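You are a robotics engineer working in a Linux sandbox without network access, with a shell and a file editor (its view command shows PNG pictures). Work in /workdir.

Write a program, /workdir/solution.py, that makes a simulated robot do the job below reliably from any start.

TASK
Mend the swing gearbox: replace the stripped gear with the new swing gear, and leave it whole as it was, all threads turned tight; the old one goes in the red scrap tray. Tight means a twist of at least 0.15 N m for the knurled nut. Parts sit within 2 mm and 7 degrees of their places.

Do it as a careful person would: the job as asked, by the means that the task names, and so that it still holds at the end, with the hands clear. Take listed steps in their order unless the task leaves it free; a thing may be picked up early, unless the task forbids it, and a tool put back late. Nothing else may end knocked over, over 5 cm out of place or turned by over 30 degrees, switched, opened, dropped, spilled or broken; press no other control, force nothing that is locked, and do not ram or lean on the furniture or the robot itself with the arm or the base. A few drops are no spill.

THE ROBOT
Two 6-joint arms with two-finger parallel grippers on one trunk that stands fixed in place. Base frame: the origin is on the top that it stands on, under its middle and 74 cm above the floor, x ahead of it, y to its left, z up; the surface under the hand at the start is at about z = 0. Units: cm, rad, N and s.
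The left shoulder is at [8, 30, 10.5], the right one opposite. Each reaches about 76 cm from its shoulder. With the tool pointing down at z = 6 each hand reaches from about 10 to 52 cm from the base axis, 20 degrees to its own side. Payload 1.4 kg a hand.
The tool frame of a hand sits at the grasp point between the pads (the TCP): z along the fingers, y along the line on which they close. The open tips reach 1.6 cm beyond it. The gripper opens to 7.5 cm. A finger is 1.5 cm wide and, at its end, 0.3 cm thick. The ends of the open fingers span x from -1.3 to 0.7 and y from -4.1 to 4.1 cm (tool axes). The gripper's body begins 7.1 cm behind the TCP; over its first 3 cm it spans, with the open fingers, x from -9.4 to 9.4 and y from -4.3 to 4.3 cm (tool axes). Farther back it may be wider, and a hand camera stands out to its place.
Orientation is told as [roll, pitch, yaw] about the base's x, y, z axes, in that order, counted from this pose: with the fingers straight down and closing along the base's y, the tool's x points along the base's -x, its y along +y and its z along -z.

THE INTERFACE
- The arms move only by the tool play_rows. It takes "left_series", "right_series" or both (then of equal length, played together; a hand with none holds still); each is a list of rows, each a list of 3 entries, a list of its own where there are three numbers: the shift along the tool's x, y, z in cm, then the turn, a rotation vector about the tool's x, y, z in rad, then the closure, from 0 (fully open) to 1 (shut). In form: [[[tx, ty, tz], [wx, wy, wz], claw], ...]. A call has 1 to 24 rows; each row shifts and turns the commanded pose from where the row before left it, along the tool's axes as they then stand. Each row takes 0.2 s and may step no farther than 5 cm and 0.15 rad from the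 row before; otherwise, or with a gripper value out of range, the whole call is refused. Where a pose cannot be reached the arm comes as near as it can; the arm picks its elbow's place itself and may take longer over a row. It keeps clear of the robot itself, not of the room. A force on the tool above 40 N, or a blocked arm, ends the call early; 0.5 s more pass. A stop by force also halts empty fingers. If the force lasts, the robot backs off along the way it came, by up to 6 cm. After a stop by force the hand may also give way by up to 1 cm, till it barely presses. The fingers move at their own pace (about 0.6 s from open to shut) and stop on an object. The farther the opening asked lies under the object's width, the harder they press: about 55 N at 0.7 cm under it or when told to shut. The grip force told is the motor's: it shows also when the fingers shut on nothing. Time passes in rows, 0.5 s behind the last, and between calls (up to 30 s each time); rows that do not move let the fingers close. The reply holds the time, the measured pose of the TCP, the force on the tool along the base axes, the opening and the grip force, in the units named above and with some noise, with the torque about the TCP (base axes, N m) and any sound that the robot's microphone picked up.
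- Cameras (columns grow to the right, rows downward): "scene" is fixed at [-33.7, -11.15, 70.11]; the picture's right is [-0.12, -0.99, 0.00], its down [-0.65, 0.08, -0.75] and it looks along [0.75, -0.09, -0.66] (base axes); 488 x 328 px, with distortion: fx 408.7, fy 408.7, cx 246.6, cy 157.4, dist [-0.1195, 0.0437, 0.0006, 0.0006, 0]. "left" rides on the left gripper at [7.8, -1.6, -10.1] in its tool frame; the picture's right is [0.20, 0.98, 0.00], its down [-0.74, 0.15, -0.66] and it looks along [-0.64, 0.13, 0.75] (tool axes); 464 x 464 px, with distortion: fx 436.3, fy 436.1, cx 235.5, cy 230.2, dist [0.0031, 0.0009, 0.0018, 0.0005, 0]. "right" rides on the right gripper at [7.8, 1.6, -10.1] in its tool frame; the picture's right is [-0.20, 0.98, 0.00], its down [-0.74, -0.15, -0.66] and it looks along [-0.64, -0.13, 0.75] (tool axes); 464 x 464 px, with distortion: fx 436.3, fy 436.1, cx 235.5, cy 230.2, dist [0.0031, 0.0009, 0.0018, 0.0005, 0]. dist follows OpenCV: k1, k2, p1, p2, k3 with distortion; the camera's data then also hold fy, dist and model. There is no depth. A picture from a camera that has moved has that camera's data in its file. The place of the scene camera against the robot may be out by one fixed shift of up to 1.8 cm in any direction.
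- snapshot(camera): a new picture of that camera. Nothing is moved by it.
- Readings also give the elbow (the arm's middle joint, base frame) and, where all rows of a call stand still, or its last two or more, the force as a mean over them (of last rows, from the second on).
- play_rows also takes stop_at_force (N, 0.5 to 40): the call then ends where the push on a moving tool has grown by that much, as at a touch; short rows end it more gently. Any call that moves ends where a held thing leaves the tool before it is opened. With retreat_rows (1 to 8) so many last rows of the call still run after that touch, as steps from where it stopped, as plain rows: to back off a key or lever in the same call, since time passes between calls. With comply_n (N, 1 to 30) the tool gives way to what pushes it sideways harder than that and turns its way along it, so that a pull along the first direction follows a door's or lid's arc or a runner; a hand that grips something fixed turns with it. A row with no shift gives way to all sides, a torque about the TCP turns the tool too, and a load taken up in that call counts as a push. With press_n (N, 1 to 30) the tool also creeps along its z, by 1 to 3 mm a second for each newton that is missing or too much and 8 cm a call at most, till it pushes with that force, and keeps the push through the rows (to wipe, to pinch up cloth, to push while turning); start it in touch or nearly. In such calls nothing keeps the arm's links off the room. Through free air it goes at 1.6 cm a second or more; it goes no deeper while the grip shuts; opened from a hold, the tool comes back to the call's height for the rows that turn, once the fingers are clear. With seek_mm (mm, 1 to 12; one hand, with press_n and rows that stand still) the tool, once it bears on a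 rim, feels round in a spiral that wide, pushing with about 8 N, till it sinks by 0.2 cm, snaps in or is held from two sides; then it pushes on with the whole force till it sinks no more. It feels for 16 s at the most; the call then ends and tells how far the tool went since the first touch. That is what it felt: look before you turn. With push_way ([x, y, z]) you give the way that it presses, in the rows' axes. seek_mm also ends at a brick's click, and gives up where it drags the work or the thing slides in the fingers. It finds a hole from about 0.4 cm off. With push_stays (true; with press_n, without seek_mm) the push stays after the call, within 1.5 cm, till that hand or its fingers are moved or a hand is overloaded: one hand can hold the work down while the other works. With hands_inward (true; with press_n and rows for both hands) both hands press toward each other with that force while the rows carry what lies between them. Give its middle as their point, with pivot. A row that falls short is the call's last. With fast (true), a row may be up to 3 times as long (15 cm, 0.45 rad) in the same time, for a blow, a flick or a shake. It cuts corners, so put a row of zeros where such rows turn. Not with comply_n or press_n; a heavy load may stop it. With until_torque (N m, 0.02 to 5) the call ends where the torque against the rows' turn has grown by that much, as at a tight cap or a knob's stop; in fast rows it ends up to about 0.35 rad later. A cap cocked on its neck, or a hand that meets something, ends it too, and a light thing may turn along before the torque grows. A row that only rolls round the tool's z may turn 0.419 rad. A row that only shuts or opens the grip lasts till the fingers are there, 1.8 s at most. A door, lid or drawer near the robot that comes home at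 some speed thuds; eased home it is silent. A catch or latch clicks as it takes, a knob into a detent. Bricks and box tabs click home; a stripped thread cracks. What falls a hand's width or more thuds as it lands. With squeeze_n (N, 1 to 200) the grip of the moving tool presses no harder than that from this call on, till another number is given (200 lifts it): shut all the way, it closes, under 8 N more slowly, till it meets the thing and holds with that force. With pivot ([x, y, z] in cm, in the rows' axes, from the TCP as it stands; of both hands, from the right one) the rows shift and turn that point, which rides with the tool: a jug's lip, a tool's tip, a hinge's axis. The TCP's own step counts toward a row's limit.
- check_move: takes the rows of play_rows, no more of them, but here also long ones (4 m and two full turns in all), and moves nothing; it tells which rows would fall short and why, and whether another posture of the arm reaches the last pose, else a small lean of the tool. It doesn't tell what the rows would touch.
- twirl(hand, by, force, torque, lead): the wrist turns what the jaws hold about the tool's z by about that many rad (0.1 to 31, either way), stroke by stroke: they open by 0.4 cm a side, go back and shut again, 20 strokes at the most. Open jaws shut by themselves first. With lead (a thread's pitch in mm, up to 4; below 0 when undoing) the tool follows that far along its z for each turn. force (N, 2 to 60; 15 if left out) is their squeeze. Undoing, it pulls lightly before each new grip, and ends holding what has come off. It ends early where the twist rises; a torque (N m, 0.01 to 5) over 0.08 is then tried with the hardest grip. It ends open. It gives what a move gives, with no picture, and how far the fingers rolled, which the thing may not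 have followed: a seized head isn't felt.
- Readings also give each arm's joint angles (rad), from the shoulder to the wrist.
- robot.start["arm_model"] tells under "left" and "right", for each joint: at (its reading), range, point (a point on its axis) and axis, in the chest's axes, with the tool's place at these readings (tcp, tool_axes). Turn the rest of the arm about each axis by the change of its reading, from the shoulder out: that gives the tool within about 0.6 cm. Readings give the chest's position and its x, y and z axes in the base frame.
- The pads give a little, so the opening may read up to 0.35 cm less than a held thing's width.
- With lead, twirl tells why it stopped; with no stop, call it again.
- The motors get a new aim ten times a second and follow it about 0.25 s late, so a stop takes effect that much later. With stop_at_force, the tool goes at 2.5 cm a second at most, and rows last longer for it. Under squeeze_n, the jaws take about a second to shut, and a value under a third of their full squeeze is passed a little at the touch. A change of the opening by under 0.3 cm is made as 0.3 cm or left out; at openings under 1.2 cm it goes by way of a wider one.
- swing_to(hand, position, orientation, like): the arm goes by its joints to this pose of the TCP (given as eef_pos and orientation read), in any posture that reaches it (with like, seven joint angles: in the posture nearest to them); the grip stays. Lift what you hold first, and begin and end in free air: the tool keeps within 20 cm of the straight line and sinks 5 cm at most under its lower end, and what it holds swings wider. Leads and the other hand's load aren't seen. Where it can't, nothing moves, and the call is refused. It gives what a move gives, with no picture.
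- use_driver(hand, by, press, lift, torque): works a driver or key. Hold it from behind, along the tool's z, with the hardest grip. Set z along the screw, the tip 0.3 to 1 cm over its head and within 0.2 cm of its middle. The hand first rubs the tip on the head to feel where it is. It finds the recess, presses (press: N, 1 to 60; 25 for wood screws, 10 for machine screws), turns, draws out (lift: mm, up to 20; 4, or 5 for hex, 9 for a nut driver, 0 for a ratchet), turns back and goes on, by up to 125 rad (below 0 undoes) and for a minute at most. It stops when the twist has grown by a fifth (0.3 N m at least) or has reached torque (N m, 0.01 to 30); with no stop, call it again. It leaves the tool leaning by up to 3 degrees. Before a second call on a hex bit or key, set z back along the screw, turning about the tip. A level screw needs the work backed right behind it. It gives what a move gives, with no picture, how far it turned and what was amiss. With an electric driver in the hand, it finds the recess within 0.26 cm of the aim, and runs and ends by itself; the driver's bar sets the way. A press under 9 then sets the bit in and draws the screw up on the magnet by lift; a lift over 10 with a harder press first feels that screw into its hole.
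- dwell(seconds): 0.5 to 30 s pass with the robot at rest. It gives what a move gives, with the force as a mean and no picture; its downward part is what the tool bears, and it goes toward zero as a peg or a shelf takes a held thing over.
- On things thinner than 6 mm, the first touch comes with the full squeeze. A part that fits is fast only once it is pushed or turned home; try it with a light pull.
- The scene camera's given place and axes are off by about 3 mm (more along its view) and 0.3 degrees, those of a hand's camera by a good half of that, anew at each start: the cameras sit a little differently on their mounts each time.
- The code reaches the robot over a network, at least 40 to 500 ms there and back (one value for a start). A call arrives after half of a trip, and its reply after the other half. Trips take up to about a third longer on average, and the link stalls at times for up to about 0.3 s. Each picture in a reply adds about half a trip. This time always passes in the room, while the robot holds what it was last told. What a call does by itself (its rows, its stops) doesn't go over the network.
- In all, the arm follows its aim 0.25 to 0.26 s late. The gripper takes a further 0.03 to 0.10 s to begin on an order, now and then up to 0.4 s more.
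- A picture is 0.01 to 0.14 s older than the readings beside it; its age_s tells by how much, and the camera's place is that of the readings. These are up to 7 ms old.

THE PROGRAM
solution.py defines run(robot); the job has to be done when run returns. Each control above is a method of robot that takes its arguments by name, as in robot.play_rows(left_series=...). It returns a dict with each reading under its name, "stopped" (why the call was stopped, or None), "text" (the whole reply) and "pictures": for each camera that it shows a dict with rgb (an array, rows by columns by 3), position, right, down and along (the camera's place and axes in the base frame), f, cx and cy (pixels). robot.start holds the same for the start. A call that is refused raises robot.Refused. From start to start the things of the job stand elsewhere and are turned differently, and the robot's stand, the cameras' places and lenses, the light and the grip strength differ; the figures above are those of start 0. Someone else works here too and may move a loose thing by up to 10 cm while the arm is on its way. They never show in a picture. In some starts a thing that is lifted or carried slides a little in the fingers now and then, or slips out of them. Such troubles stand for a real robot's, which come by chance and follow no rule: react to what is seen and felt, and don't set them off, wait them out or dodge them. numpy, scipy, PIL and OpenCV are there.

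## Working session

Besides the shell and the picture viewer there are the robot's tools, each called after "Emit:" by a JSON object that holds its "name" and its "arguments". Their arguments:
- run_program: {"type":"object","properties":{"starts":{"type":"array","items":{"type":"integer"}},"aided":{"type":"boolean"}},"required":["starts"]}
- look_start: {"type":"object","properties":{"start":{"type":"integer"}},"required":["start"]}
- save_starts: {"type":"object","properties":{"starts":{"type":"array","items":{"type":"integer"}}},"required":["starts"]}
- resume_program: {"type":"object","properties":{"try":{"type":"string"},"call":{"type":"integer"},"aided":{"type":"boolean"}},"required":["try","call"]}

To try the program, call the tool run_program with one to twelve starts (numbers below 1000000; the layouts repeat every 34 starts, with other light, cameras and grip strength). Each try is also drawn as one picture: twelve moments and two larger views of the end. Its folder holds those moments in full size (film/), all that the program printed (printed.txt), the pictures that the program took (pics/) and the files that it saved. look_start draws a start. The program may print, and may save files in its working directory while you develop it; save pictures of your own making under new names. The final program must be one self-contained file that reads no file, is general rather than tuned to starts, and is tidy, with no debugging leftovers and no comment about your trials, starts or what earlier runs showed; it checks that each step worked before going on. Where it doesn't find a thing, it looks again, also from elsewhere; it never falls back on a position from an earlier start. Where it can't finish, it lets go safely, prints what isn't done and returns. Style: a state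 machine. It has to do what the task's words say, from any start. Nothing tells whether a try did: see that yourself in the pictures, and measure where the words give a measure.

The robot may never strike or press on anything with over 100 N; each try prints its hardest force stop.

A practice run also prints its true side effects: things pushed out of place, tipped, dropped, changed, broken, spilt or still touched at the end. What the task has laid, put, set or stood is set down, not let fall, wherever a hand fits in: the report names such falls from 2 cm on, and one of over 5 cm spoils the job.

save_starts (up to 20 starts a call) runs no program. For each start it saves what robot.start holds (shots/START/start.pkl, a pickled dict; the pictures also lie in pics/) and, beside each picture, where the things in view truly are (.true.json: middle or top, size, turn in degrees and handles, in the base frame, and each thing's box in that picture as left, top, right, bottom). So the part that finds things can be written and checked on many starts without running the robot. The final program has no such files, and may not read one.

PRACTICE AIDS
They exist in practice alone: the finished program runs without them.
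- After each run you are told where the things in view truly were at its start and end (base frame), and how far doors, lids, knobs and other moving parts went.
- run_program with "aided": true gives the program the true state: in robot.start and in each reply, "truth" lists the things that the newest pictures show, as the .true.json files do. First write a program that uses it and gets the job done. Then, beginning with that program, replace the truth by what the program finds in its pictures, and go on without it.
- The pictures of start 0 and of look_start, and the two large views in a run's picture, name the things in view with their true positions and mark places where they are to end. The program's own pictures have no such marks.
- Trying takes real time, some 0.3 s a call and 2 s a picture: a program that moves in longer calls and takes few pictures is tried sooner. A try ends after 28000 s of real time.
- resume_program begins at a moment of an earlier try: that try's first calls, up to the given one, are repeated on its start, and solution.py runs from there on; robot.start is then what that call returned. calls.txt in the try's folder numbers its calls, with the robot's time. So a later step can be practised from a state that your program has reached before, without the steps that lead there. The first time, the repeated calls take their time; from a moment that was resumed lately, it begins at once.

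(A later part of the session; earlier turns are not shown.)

```bash
cd /workdir && wc -l dev/*.py && cat dev/geo.py dev/vis.py
```

```text
  181 dev/arm.py
   15 dev/cam.py
   14 dev/dbg.py
   47 dev/exp.py
   67 dev/geo.py
   42 dev/kin.py
   38 dev/lib.py
   86 dev/models.py
    7 dev/plot.py
   17 dev/t1.py
   14 dev/t10.py
   27 dev/t11.py
   29 dev/t12.py
   37 dev/t13.py
   27 dev/t2.py
   20 dev/t3.py
   35 dev/t4.py
   34 dev/t5.py
   52 dev/t6.py
   32 dev/t7.py
   33 dev/t8.py
   15 dev/t9.py
   56 dev/tool.py
  220 dev/vis.py
 1145 total
import cv2
import numpy as np
from scipy.spatial import ConvexHull
from scipy.spatial.transform import Rotation

# ---------------------------------------------------------------- geometry

DOWN = np.diag([-1.0, 1.0, -1.0])   # the tool's axes with the fingers straight down
UP = np.array([0.0, 0.0, 1.0])


def rot(vector):
    return Rotation.from_rotvec(np.array(vector, float)).as_matrix()


def rotvec(matrix):
    return Rotation.from_matrix(matrix).as_rotvec()


def frame(place=(0, 0, 0), axes=np.eye(3)):
    pose = np.eye(4)
    pose[:3, :3], pose[:3, 3] = axes, place
    return pose


def shift(x=0.0, y=0.0, z=0.0):
    return frame((x, y, z))


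def spin(angle):
    return frame(axes=rot((0, 0, angle)))


def nudge(step):
    """The pose change made of a shift step[:3] and a turn step[3:]."""
    return frame(step[:3], rot(step[3:]))


def inv(pose):
    return frame(-pose[:3, :3].T @ pose[:3, 3], pose[:3, :3].T)


def gap(a, b):
    """Shift and turn from pose a to pose b, in a's axes."""
    change = inv(a) @ b
    return np.r_[change[:3, 3], rotvec(change[:3, :3])]


def apply(pose, points):
    return np.asarray(points, float) @ pose[:3, :3].T + pose[:3, 3]


def norm(vector):
    return float(np.linalg.norm(vector))


def wrap(angle):
    return (angle + np.pi) % (2 * np.pi) - np.pi


def heading(pose):
    return float(np.arctan2(pose[1, 0], pose[0, 0]))


def tilt(pose):
    return float(np.arccos(np.clip(abs(pose[2, 2]), 0, 1)))

from geo import *

# ---------------------------------------------------------------- shapes and pictures

NEAR, FAR = 1, -1


def outline(x, y, z, half_x, half_y, radius, count):
    """Points and tangents, anticlockwise round a level rectangle with round corners."""
    angles = np.concatenate([np.linspace(k, k + 1, 13) for k in range(4)]) * np.pi / 2
    signs = np.repeat([[1, 1], [-1, 1], [-1, -1], [1, -1]], 13, axis=0)
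    path = signs * [half_x - radius, half_y - radius] + radius * np.c_[np.cos(angles), np.sin(angles)]
    path = np.vstack([path, path[:1]]) + [x, y]
    run = np.r_[0, np.cumsum(np.linalg.norm(np.diff(path, axis=0), axis=1))]

    def at(where):
        return np.c_[[np.interp(where % run[-1], run, path[:, k]) for k in (0, 1)]].T

    where = (np.arange(count) + 0.5) / count * run[-1]
    way = at(where + 0.05) - at(where - 0.05)
    way /= np.linalg.norm(way, axis=1)[:, None]
    return np.c_[at(where), np.full(count, z)], np.c_[way, np.zeros(count)]


def hull(points):
    """The planes that bound a convex body."""
    return np.unique(ConvexHull(points).equations.round(5), axis=0)


def hidden(points, eye, bodies, slack):
    """Which points lie behind or inside one of the convex bodies, these shrunk by slack."""
    result = np.zeros(len(points), bool)
    for planes in bodies:
        near = points @ planes[:, :3].T + planes[:, 3] + slack
        far = planes[:, :3] @ eye + planes[:, 3] + slack
        cross = near / np.where(abs(near - far) < 1e-9, 1e-9, near - far)
        enter = np.where(near > 0, np.where(far > 0, 2, cross), 0).max(axis=1)
        leave = np.where((near <= 0) & (far > 0), cross, 1).min(axis=1)
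        result |= enter < leave
    return result


class Shape:
    """A thing as its edges and the convex bodies that can hide them.

    An edge's shade is 1 where the thing is lighter than what lies beside it, -1 where it is
    darker and 0 where that depends on the light. A rim's side is NEAR or FAR where only that half
    of it counts which is turned toward, or away from, the eye.
    """

    def __init__(self, *shapes):
        self.edges = [edge for shape in shapes for edge in shape.edges]
        self.flanks = [flank for shape in shapes for flank in shape.flanks]
        self.bodies = [body for shape in shapes for body in shape.bodies]

    def rim(self, x, y, z, half_x, half_y, radius, count, shade=0, side=0, where=None, pose=np.eye(4)):
        points, ways = outline(x, y, z, half_x, half_y, radius, count)
        keep = where(points) if where else slice(None)
        self.edges.append((apply(pose, points[keep]), ways[keep] @ pose[:3, :3].T, shade, side * pose[:3, 2]))
        return self

    def ring(self, x, y, z, radius, count, shade=0, side=0, where=None, pose=np.eye(4)):
        return self.rim(x, y, z, radius, radius, radius, count, shade, side, where, pose)

    def line(self, start, end, count, shade=0):
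        way = np.subtract(end, start)
        points = start + np.outer((np.arange(count) + 0.5) / count, way)
        self.edges.append((points, np.tile(way / norm(way), (count, 1)), shade, np.zeros(3)))
        return self

    def teeth(self, z, count, radius):
        """The top outline of a ring of teeth of module 1 mm: each tooth's flanks and tip."""
        points, ways = [], []
        for middle in np.arange(count) * 2 * np.pi / count:
            for place, way in (((radius, -0.078, z), (0.94, 0.34, 0)), ((radius + 0.1, 0, z), (0, 1, 0)),
                               ((radius, 0.078, z), (-0.94, 0.34, 0))):
                points.append(apply(spin(middle), place))
                ways.append(apply(spin(middle), way))
        self.edges.append((np.array(points), np.array(ways), 0, np.zeros(3)))
        return self

    def flank(self, x, y, low, high, radius, count, shade=0, pose=np.eye(4)):
        """The two lines where the sight grazes a cylinder."""
        self.flanks.append((pose @ shift(x, y), low, high, radius, count, shade))
        return self

    def block(self, x, y, low, high, half_x, half_y, radius, pose=np.eye(4)):
        angles = np.concatenate([np.linspace(k, k + 1, 5) for k in range(4)]) * np.pi / 2
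        signs = np.repeat([[1, 1], [-1, 1], [-1, -1], [1, -1]], 5, axis=0)
        plan = signs * [half_x - radius, half_y - radius] + radius * np.c_[np.cos(angles), np.sin(angles)]
        corners = [(x + u, y + v, z) for u, v in plan for z in (low, high)]
        self.bodies.append(hull(apply(pose, corners)))
        return self

    def drum(self, x, y, low, high, radius, pose=np.eye(4)):
        return self.block(x, y, low, high, radius, radius, radius, pose)

    def placed(self, pose, edges=True):
        moved = Shape()
        moved.bodies = [planes @ inv(pose) for planes in self.bodies]
        if edges:
            moved.edges = [(apply(pose, points), ways @ pose[:3, :3].T, shade, pose[:3, :3] @ side)
                           for points, ways, shade, side in self.edges]
            moved.flanks = [(pose @ flank[0],) + flank[1:] for flank in self.flanks]
        return moved

    def seen_from(self, eye):
        """Points, tangents and shades of all edges, and which of them count from this eye."""
        edges = [(points, ways, shade, (np.cross(ways, side) * (eye - points)).sum(axis=1) >= 0)
                 for points, ways, shade, side in self.edges]
        for pose, low, high, radius, count, shade in self.flanks:
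            x, y, _ = apply(inv(pose), eye)
            spread = np.arccos(min(1.0, radius / max(np.hypot(x, y), 1e-6)))
            heights = low + (high - low) * (np.arange(count) + 0.5) / count
            for side in (1, -1):
                angle = np.arctan2(y, x) + side * spread
                points = [(radius * np.cos(angle), radius * np.sin(angle), z) for z in heights]
                edges.append((apply(pose, points), np.tile(side * pose[:3, 2], (count, 1)), shade,
                              np.ones(count, bool)))
        return (np.vstack([e[0] for e in edges]), np.vstack([e[1] for e in edges]),
                np.concatenate([np.full(len(e[0]), e[2]) for e in edges]), np.concatenate([e[3] for e in edges]))


class Picture:
    """One picture with its lens. Points and poses are given in the camera's frame."""

    def __init__(self, data):
        self.rgb = cv2.GaussianBlur(np.asarray(data["rgb"], np.float32)[..., :3], (0, 0), 0.6)
        self.focal = np.array([data["f"], data.get("fy", data["f"])])
        self.centre = np.array([data["cx"], data["cy"]])
        self.lens = np.array(data.get("dist", np.zeros(5)), float)
        axes = np.array([data["right"], data["down"], data["along"]], float).T
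        self.told = frame(data["position"], Rotation.from_matrix(axes).as_matrix())
        self.size = np.array(self.rgb.shape[1::-1])
        self.screens = []   # bodies that stand in the view, such as the fingers

    def pixels(self, points):
        depth = np.maximum(points[..., 2], 0.1)
        x, y = np.clip(points[..., 0] / depth, -1.2, 1.2), np.clip(points[..., 1] / depth, -1.2, 1.2)
        k1, k2, p1, p2, k3 = self.lens
        rr = x * x + y * y
        grow = 1 + rr * (k1 + rr * (k2 + rr * k3))
        u = x * grow + 2 * p1 * x * y + p2 * (rr + 2 * x * x)
        v = y * grow + p1 * (rr + 2 * y * y) + 2 * p2 * x * y
        return np.stack([u, v], axis=-1) * self.focal + self.centre

    def within(self, pixels, border=0):
        return ((pixels >= border) & (pixels <= self.size - 1 - border)).all(axis=-1)

    def sample(self, pixels, image=None):
        """The image's values at an n by m array of pixel places."""
        grid = pixels.astype(np.float32)
        return cv2.remap(self.rgb if image is None else image, grid[..., 0], grid[..., 1],
                         cv2.INTER_LINEAR, borderMode=cv2.BORDER_REPLICATE)

    def normals(self, points, ways):
        """Pixels of edge points, the edges' normals toward the thing, and how squarely they show."""
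        pixels = self.pixels(points)
        along = self.pixels(points + 0.01 * ways) - pixels
        length = np.linalg.norm(along, axis=1) + 1e-9
        inward = np.c_[along[:, 1], -along[:, 0]] / length[:, None]
        return pixels, inward, length * points[:, 2] / (0.01 * self.focal[0])

    def in_view(self, shape, pose, screens=()):
        """The shape's edge points that show at this pose: points, tangents, shades, and a mask."""
        eye = inv(pose)[:3, 3]
        points, ways, shades, keep = shape.seen_from(eye)
        seen = apply(pose, points)
        pixels, _, square = self.normals(seen, ways @ pose[:3, :3].T)
        keep &= self.within(pixels, 4) & (square > 0.25) & (seen[:, 2] > 2)
        keep &= ~hidden(points, eye, shape.bodies, 0.03)
        keep &= ~hidden(seen, np.zeros(3), self.screens + list(screens), -0.08)
        return points[keep], ways[keep], shades[keep], keep

    def contrast(self, pixels, inward, shades, reach):
        """The edge strength across each edge point, at half pixels from -reach to reach."""
        steps = np.arange(-reach - 1, reach + 1.1, 0.5)
        across = pixels[:, None] + steps[None, :, None] * inward[:, None]
        along = np.c_[-inward[:, 1], inward[:, 0]][:, None]
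        profile = sum(self.sample(across + k * along) for k in (-1.2, 0, 1.2)) / 3
        change = profile[:, 4:] - profile[:, :-4]
        strength = np.sqrt((change ** 2).mean(axis=2))
        return strength * (change.sum(axis=2) * shades[:, None] >= 0), steps[2:-2]

    def offsets(self, pixels, inward, shades, reach):
        """How far the nearest clear edge lies inward of each point, and how clear it is (0 to 1)."""
        strength, steps = self.contrast(pixels, inward, shades, reach)
        before, here, after = strength[:, :-2], strength[:, 1:-1], strength[:, 2:]
        merit = ((here >= before) & (here > after)) * here / (here + 14)
        best = (merit * np.exp(-0.7 * (steps[1:-1] / reach) ** 2)).argmax(axis=1)
        pick = np.arange(len(best)), best
        bend = np.minimum(before[pick] - 2 * here[pick] + after[pick], -1e-6)
        fine = np.clip(0.5 * (before[pick] - after[pick]) / bend, -0.5, 0.5)
        return steps[1:-1][best] + 0.5 * fine, np.clip((merit[pick] - 0.15) / 0.45, 0, 1)

    def fit(self, shape, pose, expected, doubt, reaches=(9, 6, 4, 3, 2, 2), screens=()):
        """Moves the pose till the shape's edges lie on the picture's.

        doubt says how far it may stray from the expected pose: cm along, then rad about, that
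        pose's own axes. Returns the pose and the share of its edges that were found (0 to 1).
        """
        pull = 1 / np.asarray(doubt, float)
        share = 0.0
        for reach in reaches:
            points, ways, shades, _ = self.in_view(shape, pose, screens)
            if len(points) < 12:
                return pose, 0.0
            pixels, inward, _ = self.normals(apply(pose, points), ways @ pose[:3, :3].T)
            offset, clear = self.offsets(pixels, inward, shades, reach)
            slopes = np.stack([((self.pixels(apply(pose @ nudge(1e-4 * axis), points)) - pixels)
                                * inward).sum(axis=1) / 1e-4 for axis in np.eye(6)], axis=1)
            stray, step = gap(expected, pose), np.zeros(6)
            for scale in np.geomspace(reach, max(0.5, reach / 6), 6):
                weight = 0.3 * clear / (1 + ((offset - slopes @ step) / scale) ** 2) ** 2
                step = np.linalg.solve(slopes.T @ (slopes * weight[:, None]) + np.diag(pull ** 2),
                                       slopes.T @ (weight * offset) - pull ** 2 * stray)
            pose = pose @ nudge(step)
            share = float(np.mean(clear * np.exp(-0.5 * (offset - slopes @ step) ** 2)))
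        return pose, share
```

```bash
cd /workdir && cat dev/models.py dev/arm.py
```

```text
from vis import *

# ---------------------------------------------------------------- the things' shapes
# A part's frame has its origin under its middle, z up. The gearbox's lies on the table under
# the cover's middle, with x along the line of the studs and y toward the motor.

TIP = 1.55   # how far the fingertips reach beyond the TCP


def finger_edges(width):
    path = np.array([(-5.18, 0.18, -4), (-3.53, 0.1, -2), (-2.6, 0.03, -1), (-1.72, -0.03, 0), (-1.01, -0.03, 0.8),
                     (-0.39, -0.03, 1.45), (0.57, 0, 1.53), (0.74, 0.19, 1.4), (0.71, 0.33, 0.9), (0.72, 0.48, 0),
                     (0.67, 0.68, -1), (0.74, 0.97, -2), (0.72, 1.43, -3), (0.74, 1.81, -4)])
    shape = Shape()
    for side in (1, -1):
        corners = ((path + [0, width / 2, 0]) * [1, side, 1])[::-side]
        for start, end in zip(corners, corners[1:]):
            shape.line(start, end, 6, -1)
    return shape.block(-1.5, 0, -9, -7, 3.5, 6, 0.1)


def finger_bodies(width):
    """The fingers and the gripper's body in the tool's frame. A cut is z, x from, x to, thickness."""
    cuts = [(1.55, -0.4, 0.72, 0.2), (-1.8, -3.4, 0.75, 0.9), (-7.5, -8.0, 0.75, 3.2)]
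    bodies = [hull([(x, side * (width / 2 + y), z) for z, low, high, thick in pair for x in (low, high)
                    for y in (0, thick)]) for side in (1, -1) for pair in (cuts[:2], cuts[1:])]
    return bodies + Shape().block(-1.5, 0, -9, -7, 3.7, 6, 0.1).bodies


def stand_shape():
    """The base plate and the motor."""
    shape = Shape().rim(0, 2.8, 0.87, 8.5, 7.5, 0.1, 130, -1, FAR).rim(0, 2.8, 0.39, 8.5, 7.5, 0.1, 130, -1, NEAR)
    axis = shift(-3.6, 0, 4.3) @ frame(axes=rot((-np.pi / 2, 0, 0)))
    return shape.block(0, 2.8, 0, 0.87, 8.5, 7.5, 0.1).drum(0, 0, 3.7, 8.6, 3.3, axis).drum(0, 0, 2, 4, 0.8, axis)


def slot_shape():
    """The motor's cooling slots."""
    shape = Shape()
    for number in range(-4, 5):
        place = shift(-3.6, 0, 4.31) @ frame(axes=rot((0, number * np.pi / 12, 0))) @ shift(z=3.32)
        corners = apply(place, [(0.15, 4.8, 0), (0.15, 7.2, 0), (-0.15, 7.2, 0), (-0.15, 4.8, 0)])
        for k in range(4):
            shape.line(corners[k], corners[(k + 1) % 4], (4, 1)[k % 2], -1)
    return shape


def case_shape():
    return Shape().block(0, 0, 0, 5.4, 4.6, 2.8, 0.9).block(0, 0, 0, 5.4, 6.4, 0.8, 0.8)


def open_case_shape():
    shape = Shape().rim(0, 0, 5.4, 4.61, 2.81, 0.91, 110, where=lambda points: abs(points[:, 1]) > 1)
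    shape.rim(0, 0, 5.4, 6.43, 0.81, 0.81, 90, where=lambda points: abs(points[:, 0]) > 4.8)
    shape.rim(0, 0, 5.4, 4.3, 2.5, 0.6, 110, -1)
    for side in (1, -1):
        shape.block(side * 4.45, 0, 0, 5.4, 0.15, 2.3, 0.01).block(0, side * 2.65, 0, 5.4, 4, 0.15, 0.01)
        shape.block(side * 5.5, 0, 0, 5.4, 0.9, 0.8, 0.7).drum(side * 5.6, 0, 5.4, 7.2, 0.25)
    return shape


def cover_shape():
    def beside_ears(points):
        return abs(points[:, 1]) > 1

    shape = Shape().rim(0, 0, 0.92, 4.61, 2.81, 0.92, 120, 0, FAR, beside_ears)
    shape.rim(0, 0, 0.04, 4.61, 2.81, 0.92, 120, 0, NEAR, beside_ears)
    shape.rim(0, 0, 0.92, 6.43, 0.81, 0.81, 100, 0, FAR, lambda points: abs(points[:, 0]) > 4.8)
    shape.ring(-1.4, 0, 1.31, 0.73, 24, -1).ring(-1.4, 0, 1.31, 1.04, 24).rim(1.65, 0, 2.13, 1.47, 0.18, 0.02, 16)
    shape.block(0, 0, 0, 0.9, 4.6, 2.8, 0.9).block(0, 0, 0, 0.9, 6.4, 0.8, 0.8)
    return shape.block(1.65, 0, 0, 2.05, 1.4, 0.2, 0.01).drum(-1.4, 0, 0, 1.2, 1.0)


def nut_shape():
    shape = Shape().ring(0, 0, 1.4, 1.13, 30).ring(0, 0, 1.4, 0.28, 10).ring(0, 0, 0.53, 1.13, 30, 0, NEAR)
    return shape.flank(0, 0, 0.6, 1.35, 1.13, 4).drum(0, 0, 0.55, 1.38, 1.1)


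def gear_shape():
    shape = Shape().ring(0, 0, 2.2, 0.7, 24).ring(0, 0, 2.2, 0.325, 12, -1).flank(0, 0, 0.7, 2.1, 0.7, 5)
    return shape.drum(0, 0, 0, 2.15, 0.7).drum(0, 0, 0, 0.55, 2.05)


def wheel_shape():
    shape = Shape().ring(0, 0, 4.98, 0.66, 20, 0, FAR).ring(0, 0, 5.2, 0.45, 12).flank(0, 0, 1.7, 4.9, 0.66, 12)
    return shape.ring(0, 0, 1.6, 0.66, 12, 0, NEAR).drum(0, 0, 0, 4.9, 0.64).drum(0, 0, 0.8, 1.55, 1.55)
from models import *

# ---------------------------------------------------------------- the arms

JOINTS = [0, 1, 3, 4, 5, 6]   # the third of the seven joints that are told does not move
FULL_OPEN = 7.5


class Chain:
    """An arm's kinematics, from the model that comes with the start."""

    def __init__(self, start, side):
        model = start["arm_model"][side]
        chest = frame(start["chest position"], np.array(start["chest axes"]).T)
        self.home = np.array(model["at"])[JOINTS]
        self.limits = np.array(model["range"])[JOINTS]
        self.points = apply(chest, np.array(model["point"])[JOINTS])
        self.axes = np.array(model["axis"])[JOINTS] @ chest[:3, :3].T
        self.axes /= np.linalg.norm(self.axes, axis=1)[:, None]
        self.tool = chest @ frame(model["tcp"], Rotation.from_matrix(np.array(model["tool_axes"]).T).as_matrix())
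        self.base = self.points[0, :2]

    def links(self, angles):
        """The tool's pose, and a point on each joint's axis and that axis."""
        pose, points, axes = np.eye(4), [], []
        turns = Rotation.from_rotvec(self.axes * (angles - self.home)[:, None]).as_matrix()
        for point, axis, turn in zip(self.points, self.axes, turns):
            points.append(apply(pose, point))
            axes.append(pose[:3, :3] @ axis)
            pose = pose @ frame(point - turn @ point, turn)
        return pose @ self.tool, np.array(points), np.array(axes)

    def pose(self, angles):
        return self.links(angles)[0]

    def bearing(self, place):
        return float(np.arctan2(place[1] - self.base[1], place[0] - self.base[0]))

    def angles(self, pose, guess=None):
        """The joint angles for a pose, whatever their ranges; None where it is too far."""
        if guess is None:
            guess = self.home.copy()
            bearing = self.bearing(pose[:3, 3])
            guess[0] = bearing * self.axes[0, 2]
            guess[5] = wrap(heading(pose @ frame(axes=DOWN)) - bearing) * self.axes[5, 2]
        for _ in range(30):
            now, points, axes = self.links(guess)
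            miss = np.r_[pose[:3, 3] - now[:3, 3], 20 * rotvec(pose[:3, :3] @ now[:3, :3].T)]
            if abs(miss).max() < 1e-3:
                return guess
            slopes = np.vstack([np.cross(axes, now[:3, 3] - points).T, 20 * axes.T])
            step = slopes.T @ np.linalg.solve(slopes @ slopes.T + 0.3 * np.eye(6), miss)
            guess = guess + step * min(1.0, 0.5 / abs(step).max())
        return None

    def margin(self, angles):
        """How far the joints are from their ends, in rad."""
        if angles is None:
            return -1.0
        return float(np.minimum(angles - self.limits[:, 0], self.limits[:, 1] - angles).min())


class Arm:
    """One arm. Poses are true ones: the readings plus the joints' errors as far as learnt."""

    def __init__(self, robot, side, start):
        self.robot, self.side = robot, side
        self.chain = Chain(start, side)
        self.errors = np.zeros(6)
        self.read(robot.start)
        self.command = self.told.copy()
        self.claw = 0.0
        self.told_mount = inv(self.told_pose(start)) @ Picture(start["pictures"][side]).told
        self.mount = self.told_mount.copy()

    def told_pose(self, reply):
        axes = Rotation.from_euler("xyz", reply[self.side + "_orientation"]).as_matrix() @ DOWN
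        return frame(reply[self.side + "_eef_pos"], axes)

    def read(self, reply):
        self.reply = reply
        self.told = self.told_pose(reply)
        self.joints = np.array(reply[self.side + "_joint angles"])[JOINTS]
        self.force = np.array(reply.get(self.side + "_mean force", reply[self.side + "_force"]))
        self.width = reply[self.side + "_grip_width"]
        self.squeeze = reply[self.side + "_grasp_force"]

    def corrected(self, pose, sign=1):
        """The true pose for a told one, or with sign -1 the told pose for a true one."""
        angles = self.chain.angles(pose)
        return pose if angles is None else self.chain.pose(angles + sign * self.errors)

    @property
    def pose(self):
        return self.corrected(self.told)

    def margin(self, pose):
        angles = self.chain.angles(pose)
        return self.chain.margin(None if angles is None else angles - self.errors)

    def play(self, commands, **options):
        """Plays one row for each commanded pose; False where the arm was stopped on the way."""
        for first in range(0, len(commands), 24):
            rows = []
            for command in commands[first:first + 24]:
                step = gap(self.command, command)
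                rows.append([step[:3].tolist(), step[3:].tolist(), self.claw])
                self.command = command
            self.read(self.robot.play_rows(**{self.side + "_series": rows}, **options))
            dbg(self, 'play %d %s' % (len(rows), options or ''))
            cut = bool(self.reply["stopped"]) or "out of reach" in self.reply["text"]
            if cut or "press_n" in options:
                self.command = self.told.copy()
            if cut:
                return False
        return True

    def sync(self):
        """In free air no joint rests farther from its command than its friction allows."""
        now, asked = self.chain.angles(self.told, self.joints), self.chain.angles(self.command, self.joints)
        if now is not None and asked is not None:
            self.command = self.chain.pose(now + np.clip(asked - now, -0.007, 0.007))

    def line(self, goal, step, start=None):
        """Commands along the straight way to a commanded pose."""
        start = self.command if start is None else start
        way = gap(start, goal)
        count = int(max(1, np.ceil(norm(way[:3]) / step), np.ceil(norm(way[3:]) / 0.13)))
        return [start @ nudge(way * (k + 1) / count) for k in range(count)]

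    def move(self, goal, step=2.0, **options):
        return self.play(self.line(self.corrected(goal, -1), step), **options)

    def settle(self, goal, within=0.05, tries=8):
        """Goes to a pose in free air and works off what the joints' friction leaves."""
        aim = self.corrected(goal, -1)
        if not self.play(self.line(aim, 1.5)):
            return False
        self.sync()
        for _ in range(tries):
            miss = gap(self.told, aim)
            if norm(miss[:3]) < within and norm(miss[3:]) < within / 5:
                break
            if not self.play(self.line(self.command @ nudge(0.8 * miss), 1.0)):
                return False
            self.sync()
        return True

    def open(self, width):
        self.claw = float(np.clip(1 - width / FULL_OPEN, 0, 1))
        self.play([self.command])

    def shut(self, force):
        self.claw = 1.0
        self.play([self.command], squeeze_n=force)

    def roll(self, angle, rise=0.0, **options):
        """Turns the hand about the upright through the TCP, anticlockwise seen from above."""
        count = int(np.ceil(abs(angle) / 0.14))
        start = self.corrected(self.command)
        poses = [shift(z=rise * k / count) @ start @ spin(-angle * k / count) for k in range(1, count + 1)]
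        return self.play([self.corrected(pose, -1) for pose in poses], **options)

    def look(self):
        """A picture from the hand; its pose is where the camera truly is, as far as known."""
        data = self.robot.snapshot(camera=self.side)["pictures"][self.side]
        picture = Picture(data)
        picture.pose = self.pose @ self.mount
        picture.screens = [planes @ self.mount for planes in finger_bodies(self.width)]
        dbg_pic(self, data, picture)
        return picture

    def learn_mount(self, picture):
        """Finds how the camera sits on the hand from where it shows the fingers."""
        picture.screens, screens = [], picture.screens
        expected = inv(self.told_mount)
        tool, share = picture.fit(finger_edges(self.width), expected, expected, [0.15] * 3 + [0.0025] * 3,
                                  (14, 10, 8, 6, 4, 3, 2))
        picture.screens = screens
        return inv(tool), share
```

```bash
cd /workdir && cat dev/dbg.py dev/exp.py dev/tool.py dev/t8.py; cat solution.py; cat mont.py
```

```text
import pickle,numpy as np,builtins,cv2
from geo import *
np.set_printoptions(precision=2,suppress=True,linewidth=200)
LOG=[];N=[0];QUIET=[False]
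def dbg(a,tag):
    N[0]+=1;r=a.reply
    extra=[l for l in r['text'].split('\n') if not l.startswith(('left_','right_','chest','time','left joints','right joints'))]
    o=np.degrees(Rotation.from_matrix(a.told[:3,:3]@DOWN).as_euler('xyz'))
    print(f"  .{N[0]} {a.side[0]} {tag} t={r['time']} p={a.told[:3,3]} o={np.round(o,1)} e={a.told[:3,3]-a.command[:3,3]} F={np.round(a.force,1)} M={np.array(r[a.side+'_moment'])} w={a.width} g={a.squeeze}",r['stopped'] or '',*extra)
def dbg_pic(a,data,p):
    N[0]+=1;p.raw=data['rgb'];p.n=N[0]
    LOG.append(dict(pictures={a.side:data},T=a.told.copy(),q=a.joints.copy(),w=a.width,h=a.side,mount=a.mount.copy(),pose=p.pose.copy(),n=N[0],errors=a.errors.copy()));print(f'  .{N[0]} pic #{len(LOG)-1}')
def save(): pickle.dump(LOG,open('log.pkl','wb'))
builtins.dbg=dbg;builtins.dbg_pic=dbg_pic
from dbg import *
from arm import *
import json
def setup(robot,start,side):
    st=pickle.load(open(f'/workdir/shots/{start}/start.pkl','rb'));a=Arm(robot,side,st)
    p=Picture(st['pictures'][side]);w=a.width;a.width=7.5;a.mount,s=a.learn_mount(p);a.width=w;print('mount',s,a.mount[:3,3]-a.told_mount[:3,3])
    c=[x for x in json.load(open(f'/workdir/shots/{start}/pics/000_scene.true.json'))['things'] if x['name']=='gearbox cover'][0]
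    if a.squeeze>3: a.claw=1.0
    else: a.claw=1-a.width/7.5
    return a,shift(*c['centre'][:2])@spin(np.radians(c['yaw']))
def down(x,y,z,yaw): return shift(x,y,z)@spin(yaw)@frame(axes=DOWN)
def fix(a,G,shape,wide=False):
    p=a.look();T0=inv(p.pose)@G;rng=np.random.default_rng(0);best=[]
    for k in range(8 if wide else 1):
        T1=T0@nudge(rng.normal(size=6)*[.25,.25,.25,.01,.01,.01]*(k>0))
        best.append(p.fit(shape,T1,T0,[.4,.4,.4,.02,.02,.02],(14,9,6,4,3) if wide else (7,5,3)))
    T=max(best,key=lambda b:b[1])[0]
    T,s=p.fit(Shape(shape,slot_shape()),T,T0,[.4,.4,.4,.02,.02,.02],(3,2,2));LOG[-1]['fit']=T;a.pic=p;a.T=T
    N_=p.pose@T;g=gap(G,N_);print('fix %.2f'%s,g[:3],np.degrees(g[3:]),'tool in G',(inv(N_)@a.pose)[:3,3]);return N_

def nut_z(a,x,z):
    E=a.T@shift(x,0,z);scr=[b@inv(a.T) for b in Shape(stand_shape(),case_shape()).bodies]
    T,s=a.pic.fit(nut_shape(),E,E,[.02,.02,.3,.005,.005,.001],(6,4,3,2));p=(inv(a.T)@T)[:3,3];print('NUT',p,'%.2f'%s);return p[2]
def roll(a,angle,rise=0.0,per=0.28):
    count=int(np.ceil(abs(angle)/per));start=a.corrected(a.command)
    return a.play([a.corrected(shift(z=rise*k/count)@start@spin(-angle*k/count),-1) for k in range(1,count+1)],fast=True)
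def lower(a,most,step=0.25,lag=0.3):
    a.sync();e0=a.told[2,3]-a.command[2,3]
    for k in range(int(most/step)):
        a.play([shift(z=-step)@a.command])
        if a.told[2,3]-a.command[2,3]-e0>lag: return True
    return False
def multi(p,sh,E,doubt,spread,n=12,reaches=(9,6,4,3,2)):
    rng=np.random.default_rng(0)
    return max([p.fit(sh,E@nudge(rng.normal(size=6)*spread*(j>0)),E,doubt,reaches) for j in range(n)],key=lambda b:b[1])
def find(a,sh,P,doubt,spread,n=12):
    p=a.look();T,s=multi(p,sh,inv(p.pose)@P,doubt,np.array(spread),n);N=p.pose@T;print('find %.2f'%s,gap(P,N)[:3],np.degrees(gap(P,N)[3:]));return N
def held(a,sh,H,teeth=None):
    p=a.look();E=inv(a.mount)@H;d=[.15,.05,.15,.01,.05,1 if teeth else .02]
    T,s=multi(p,sh,E,d,np.array([.05,.05,.05,0,0,0]),4,(6,4,3,2))
    if teeth: T,s=max([p.fit(Shape(sh).teeth(*teeth),T@spin(k*np.pi/2/teeth[1]),E,d,(3,2,2)) for k in range(4)],key=lambda b:b[1])
    N=a.mount@T;print('held %.2f'%s,N[:3,3],np.degrees(N[:3,2]));return N
def push(a,G,H,most,step=0.3):
    c=a.command.copy()
    for k in range(1,int(most/step)+1):
        a.play([shift(z=-step*k+step/2)@c,shift(z=-step*k)@c]);print('   ',(inv(G)@a.pose@H)[:3,3],'lag %.2f'%(a.told[2,3]-a.command[2,3]),a.force,a.reply.get('sound',''))
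        if a.told[2,3]-a.command[2,3]>0.55: break
import pickle,glob,json,os
from vis import *
np.set_printoptions(precision=3,suppress=True,linewidth=170)
def snaps(run): return [r for r in pickle.load(open(glob.glob(f'/workdir/runs/{run:03d}_*/log.pkl')[0],'rb')) if 'T' in r]
def finger_bodies(w):
    out=[]
    for s in(1,-1):
        for secs in ([(1.55,-0.7,0.5,0.2),(1.0,-1.1,0.75,0.4),(0,-1.85,0.8,0.55),(-2,-3.1,0.9,0.85)],[(-2,-3.1,0.9,0.85),(-4.5,-4.5,0.9,1.7),(-7.5,-5.5,0.9,2.9)]):
            out.append(hull([(x,s*(w/2+t),z) for z,a,b,th in secs for x in(a,b) for t in(0,th)]))
    out.append(hull([(x,y,z) for x in(-5,2.3) for y in(-6,6) for z in(-7,-9)]))
    return out
def load(r):
    p=Picture(r['pictures'][r['h']]);p.raw=r['pictures'][r['h']]['rgb'];p.mount=inv(r['T'])@p.told
    p.screens=[b@p.mount for b in finger_bodies(r['w'])];return p
def overlay(p,items,k=2,box=None):
    im=cv2.resize(p.raw[...,::-1].copy(),None,fx=k,fy=k,interpolation=cv2.INTER_CUBIC)
    for shape,T in items:
        P,W,S,_=p.in_view(shape,T)
        if not len(P): continue
        px,n,_=p.normals(apply(T,P),W@T[:3,:3].T);o,c=p.offsets(px,n,S,3)
        for u,oo,cc in zip(px,o,c):
            col=(0,255,0) if abs(oo)<0.8 and cc>0.3 else (0,0,255)
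            cv2.circle(im,tuple(np.round(((u+0.5)*k-0.5)*8).astype(int)),8,col,-1,cv2.LINE_AA,3)
    return im if box is None else im[box[1]*k:box[3]*k,box[0]*k:box[2]*k]
def rect(p,T,z,x0=-8,x1=8,y0=-4,y1=4,k=50,gamma=1):
    X,Y=np.meshgrid(np.arange(x0,x1,1/k),-np.arange(-y1,-y0,1/k))
    uv=p.pixels(apply(T,np.stack([X,Y,X*0+z],-1))).astype(np.float32)
    im=cv2.remap((255*(p.raw[...,::-1]/255.)**gamma).astype(np.uint8),uv[...,0],uv[...,1],cv2.INTER_CUBIC)
    for i in range(y1-y0): im[i*k,::4]=(0,255,255) if i==y1 else (0,160,0)
    for i in range(x1-x0): im[::4,i*k]=(0,255,255) if i==-x0 else (0,160,0)
    return im
def bundle(make,par,free,views,reaches=(5,3,2,2),sig=0.3,doubt=[1,1,1,.1,.1,.1]):
    """views: list of [picture,pose,(key)]; make(par,key)->Shape"""
    par=dict(par);p0=dict(par)
    for reach in reaches:
        keys={v[2] for v in views}
        base={k:make(par,k) for k in keys};pert={k:[make({**par,f:par[f]+1e-3},k) for f in free] for k in keys}
        H=np.eye(len(free))/sig**2;g=-np.array([par[f]-p0[f] for f in free])/sig**2;back=[]
        for v in views:
            p,T,key=v[:3];E=v[3] if len(v)>3 else T;T,sh=p.fit(base[key],T,E,doubt,(reach,reach));v[1]=T
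            P,W,S,keep=p.in_view(base[key],T);px,n,_=p.normals(apply(T,P),W@T[:3,:3].T);o,c=p.offsets(px,n,S,reach)
            eye=inv(T)[:3,3]
            def d(Q): return ((p.pixels(Q)-px)*n).sum(1)
            A=np.stack([d(apply(T@nudge(1e-4*a),P))/1e-4 for a in np.eye(6)],1)
            def pts(m):
                Q=m.seen_from(eye)[0];return Q[keep] if len(Q)==len(keep) else P
            B=np.stack([d(apply(T,pts(m)))/1e-3 for m in pert[key]],1)
            w=0.3*c/(1+(o/(reach/2.5))**2)**2
            AA=np.linalg.inv(A.T@(A*w[:,None])+np.diag(1/np.array(doubt)**2));AB=A.T@(B*w[:,None])
            H+=B.T@(B*w[:,None])-AB.T@AA@AB;g+=B.T@(w*o)-AB.T@AA@(A.T@(w*o)-gap(E,T)/np.array(doubt)**2);back.append((AA,AB,sh))
        dx=np.linalg.solve(H,g)
        for f,x in zip(free,dx): par[f]+=x
        for v,(AA,AB,_) in zip(views,back): v[1]=v[1]@nudge(-AA@AB@dx)
    sd=np.sqrt(np.diag(np.linalg.inv(H)))
    print(', '.join(f'{f}={par[f]:.3f}'+(f'(+-{s:.2f})' if s>0.02 else '') for f,s in zip(free,sd)));print('share',np.array([b[2] for b in back]))
    return par
import pickle,json,glob
from arm import *
np.set_printoptions(precision=1,suppress=True,linewidth=200)
def truth(s):
    out={}
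    for f in sorted(glob.glob(f'/workdir/shots/{s}/pics/*.true.json')):
        for t in json.load(open(f))['things']:
            out.setdefault(t['name'],[])
            if not any(norm(np.subtract(t.get('centre',t.get('top')),u.get('centre',u.get('top'))))<0.1 for u in out[t['name']]): out[t['name']].append(t)
    return out
def down(x,y,z,yaw): return shift(x,y,z)@spin(yaw)@frame(axes=DOWN)
def lean(c,p,l):
    return shift(*p)@spin(c.bearing(p))@frame(axes=rot((0,-l,0))@DOWN)
if __name__=='__main__':
  names=set()
  for s in range(34):
    st=pickle.load(open(f'/workdir/shots/{s}/start.pkl','rb'));t=truth(s);names|=set(t)
    if 'swing gear case' not in t: print(s,'no case',list(t));continue
    c=t['swing gear case'][0];G=shift(*c['centre'][:2])@spin(np.radians(c['yaw']))@shift(0,-2.8)
    line=f"{s:2d} G({G[0,3]:5.1f},{G[1,3]:5.1f},{c['yaw']:4.0f})"
    for side in('left','right'):
        ch=Chain(st,side);line+=f' | {side[0]} r={norm(G[:2,3]-ch.base):4.1f} '
        for x in(5.6,-5.6):
            p=apply(G,[x,0,0]);b=ch.bearing(p)
            ok=[ch.margin(ch.angles(down(p[0],p[1],9.6,b+d)))>0.04 for d in np.arange(-2,2.01,0.25)]
            line+=f'{sum(ok)*0.25:4.1f}'
        for n in('new swing gear','red scrap tray'):
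            if n in t:
                p=t[n][0]['centre'];l=next((l for l in np.arange(0,1.2,0.1) if ch.margin(ch.angles(lean(ch,(p[0],p[1],5),l)))>0.05),9)
                line+=f' {n[:3]} r{norm(p[:2]-ch.base):3.0f} l{l:.1f}'
            else: line+=f' {n[:3]}    ?     '
    print(line)
  print(names)
import sys;sys.path.insert(0,'/workdir/dev')
from exp import *
import dbg as D,builtins
def run(robot):
  try:
    a,G=setup(robot,0,'right');q=builtins.dbg;quiet=lambda *k:None
    sh=Shape(stand_shape(),case_shape(),cover_shape().placed(shift(z=5.4)),wheel_shape().placed(shift(-1.4,0,3)),nut_shape().placed(shift(5.6,0,6.3),False))
    builtins.dbg=quiet;G=fix(a,G,sh,True);b=a.chain.bearing(apply(G,[5.6,0,0]))-heading(G)+0.8
    def state(tag):
        r=a.reply;extra=[l for l in r['text'].split('\n') if not l.startswith(('left','right','chest','time'))]
        M=np.array(r['right_moment']);arm=a.told[:3,0]*0.044
        print(tag,'hand %.1f'%np.degrees(heading(a.told@frame(axes=DOWN))),'cmd %.1f'%np.degrees(heading(a.command@frame(axes=DOWN))),'Mz %.2f M6 %.2f'%(M[2],M[2]+np.cross(arm,a.force)[2]),a.force,'g',a.squeeze,a.width,extra,[t['yaw'] for t in robot.snapshot(camera='right').get('truth',[]) if t['name'][:4] in('knur','swin') and t['centre'][2]>3])
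    for sq,sign in [(5,-1),(10,-1),(15,-1),(20,-1),(30,-1),(40,-1),(60,-1),(60,-1),(20,1),(40,1),(60,1)]:
        a.open(3.2);b0=b if sign<0 else b-1.6
        a.move(G@down(5.6,0,8.45,b0));G=fix(a,G,sh);a.settle(G@down(5.6,0,8.45,b0),0.05,4);a.shut(sq);state('sq %d'%sq)
        for k in range(2):
            a.play([G@down(5.6,0,8.45,b0+sign*(0.8*k+0.1*j))@inv(G@down(5.6,0,8.45,b0+sign*0.8*k))@a.command if 0 else (G@shift(5.6,0)@spin(sign*0.1*j)@inv(G@shift(5.6,0)))@a.command for j in range(1,9)]);state('   ')
  finally: save()
import sys,cv2,numpy as np,os
def mont(files,out='tmp/a.png',cols=3,scale=1.0,crop=None):
    ims=[]
    for f in files:
        im=cv2.imread(f) if isinstance(f,str) else f
        if crop: im=im[crop[1]:crop[3],crop[0]:crop[2]]
        im=cv2.resize(im,None,fx=scale,fy=scale,interpolation=cv2.INTER_CUBIC)
        if isinstance(f,str): cv2.putText(im,os.path.basename(f)[:-4],(3,14),0,0.45,(0,255,255),1)
        ims.append(im)
    H=max(i.shape[0] for i in ims);W=max(i.shape[1] for i in ims)
    ims=[cv2.copyMakeBorder(i,0,H-i.shape[0],0,W-i.shape[1],0) for i in ims]
    cols=min(cols,len(ims))
    while len(ims)%cols: ims.append(ims[0]*0)
    cv2.imwrite(out,np.vstack([np.hstack(ims[r:r+cols]) for r in range(0,len(ims),cols)]))
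if __name__=='__main__':
    mont(sys.argv[3:],cols=int(sys.argv[1]),scale=float(sys.argv[2]))
```

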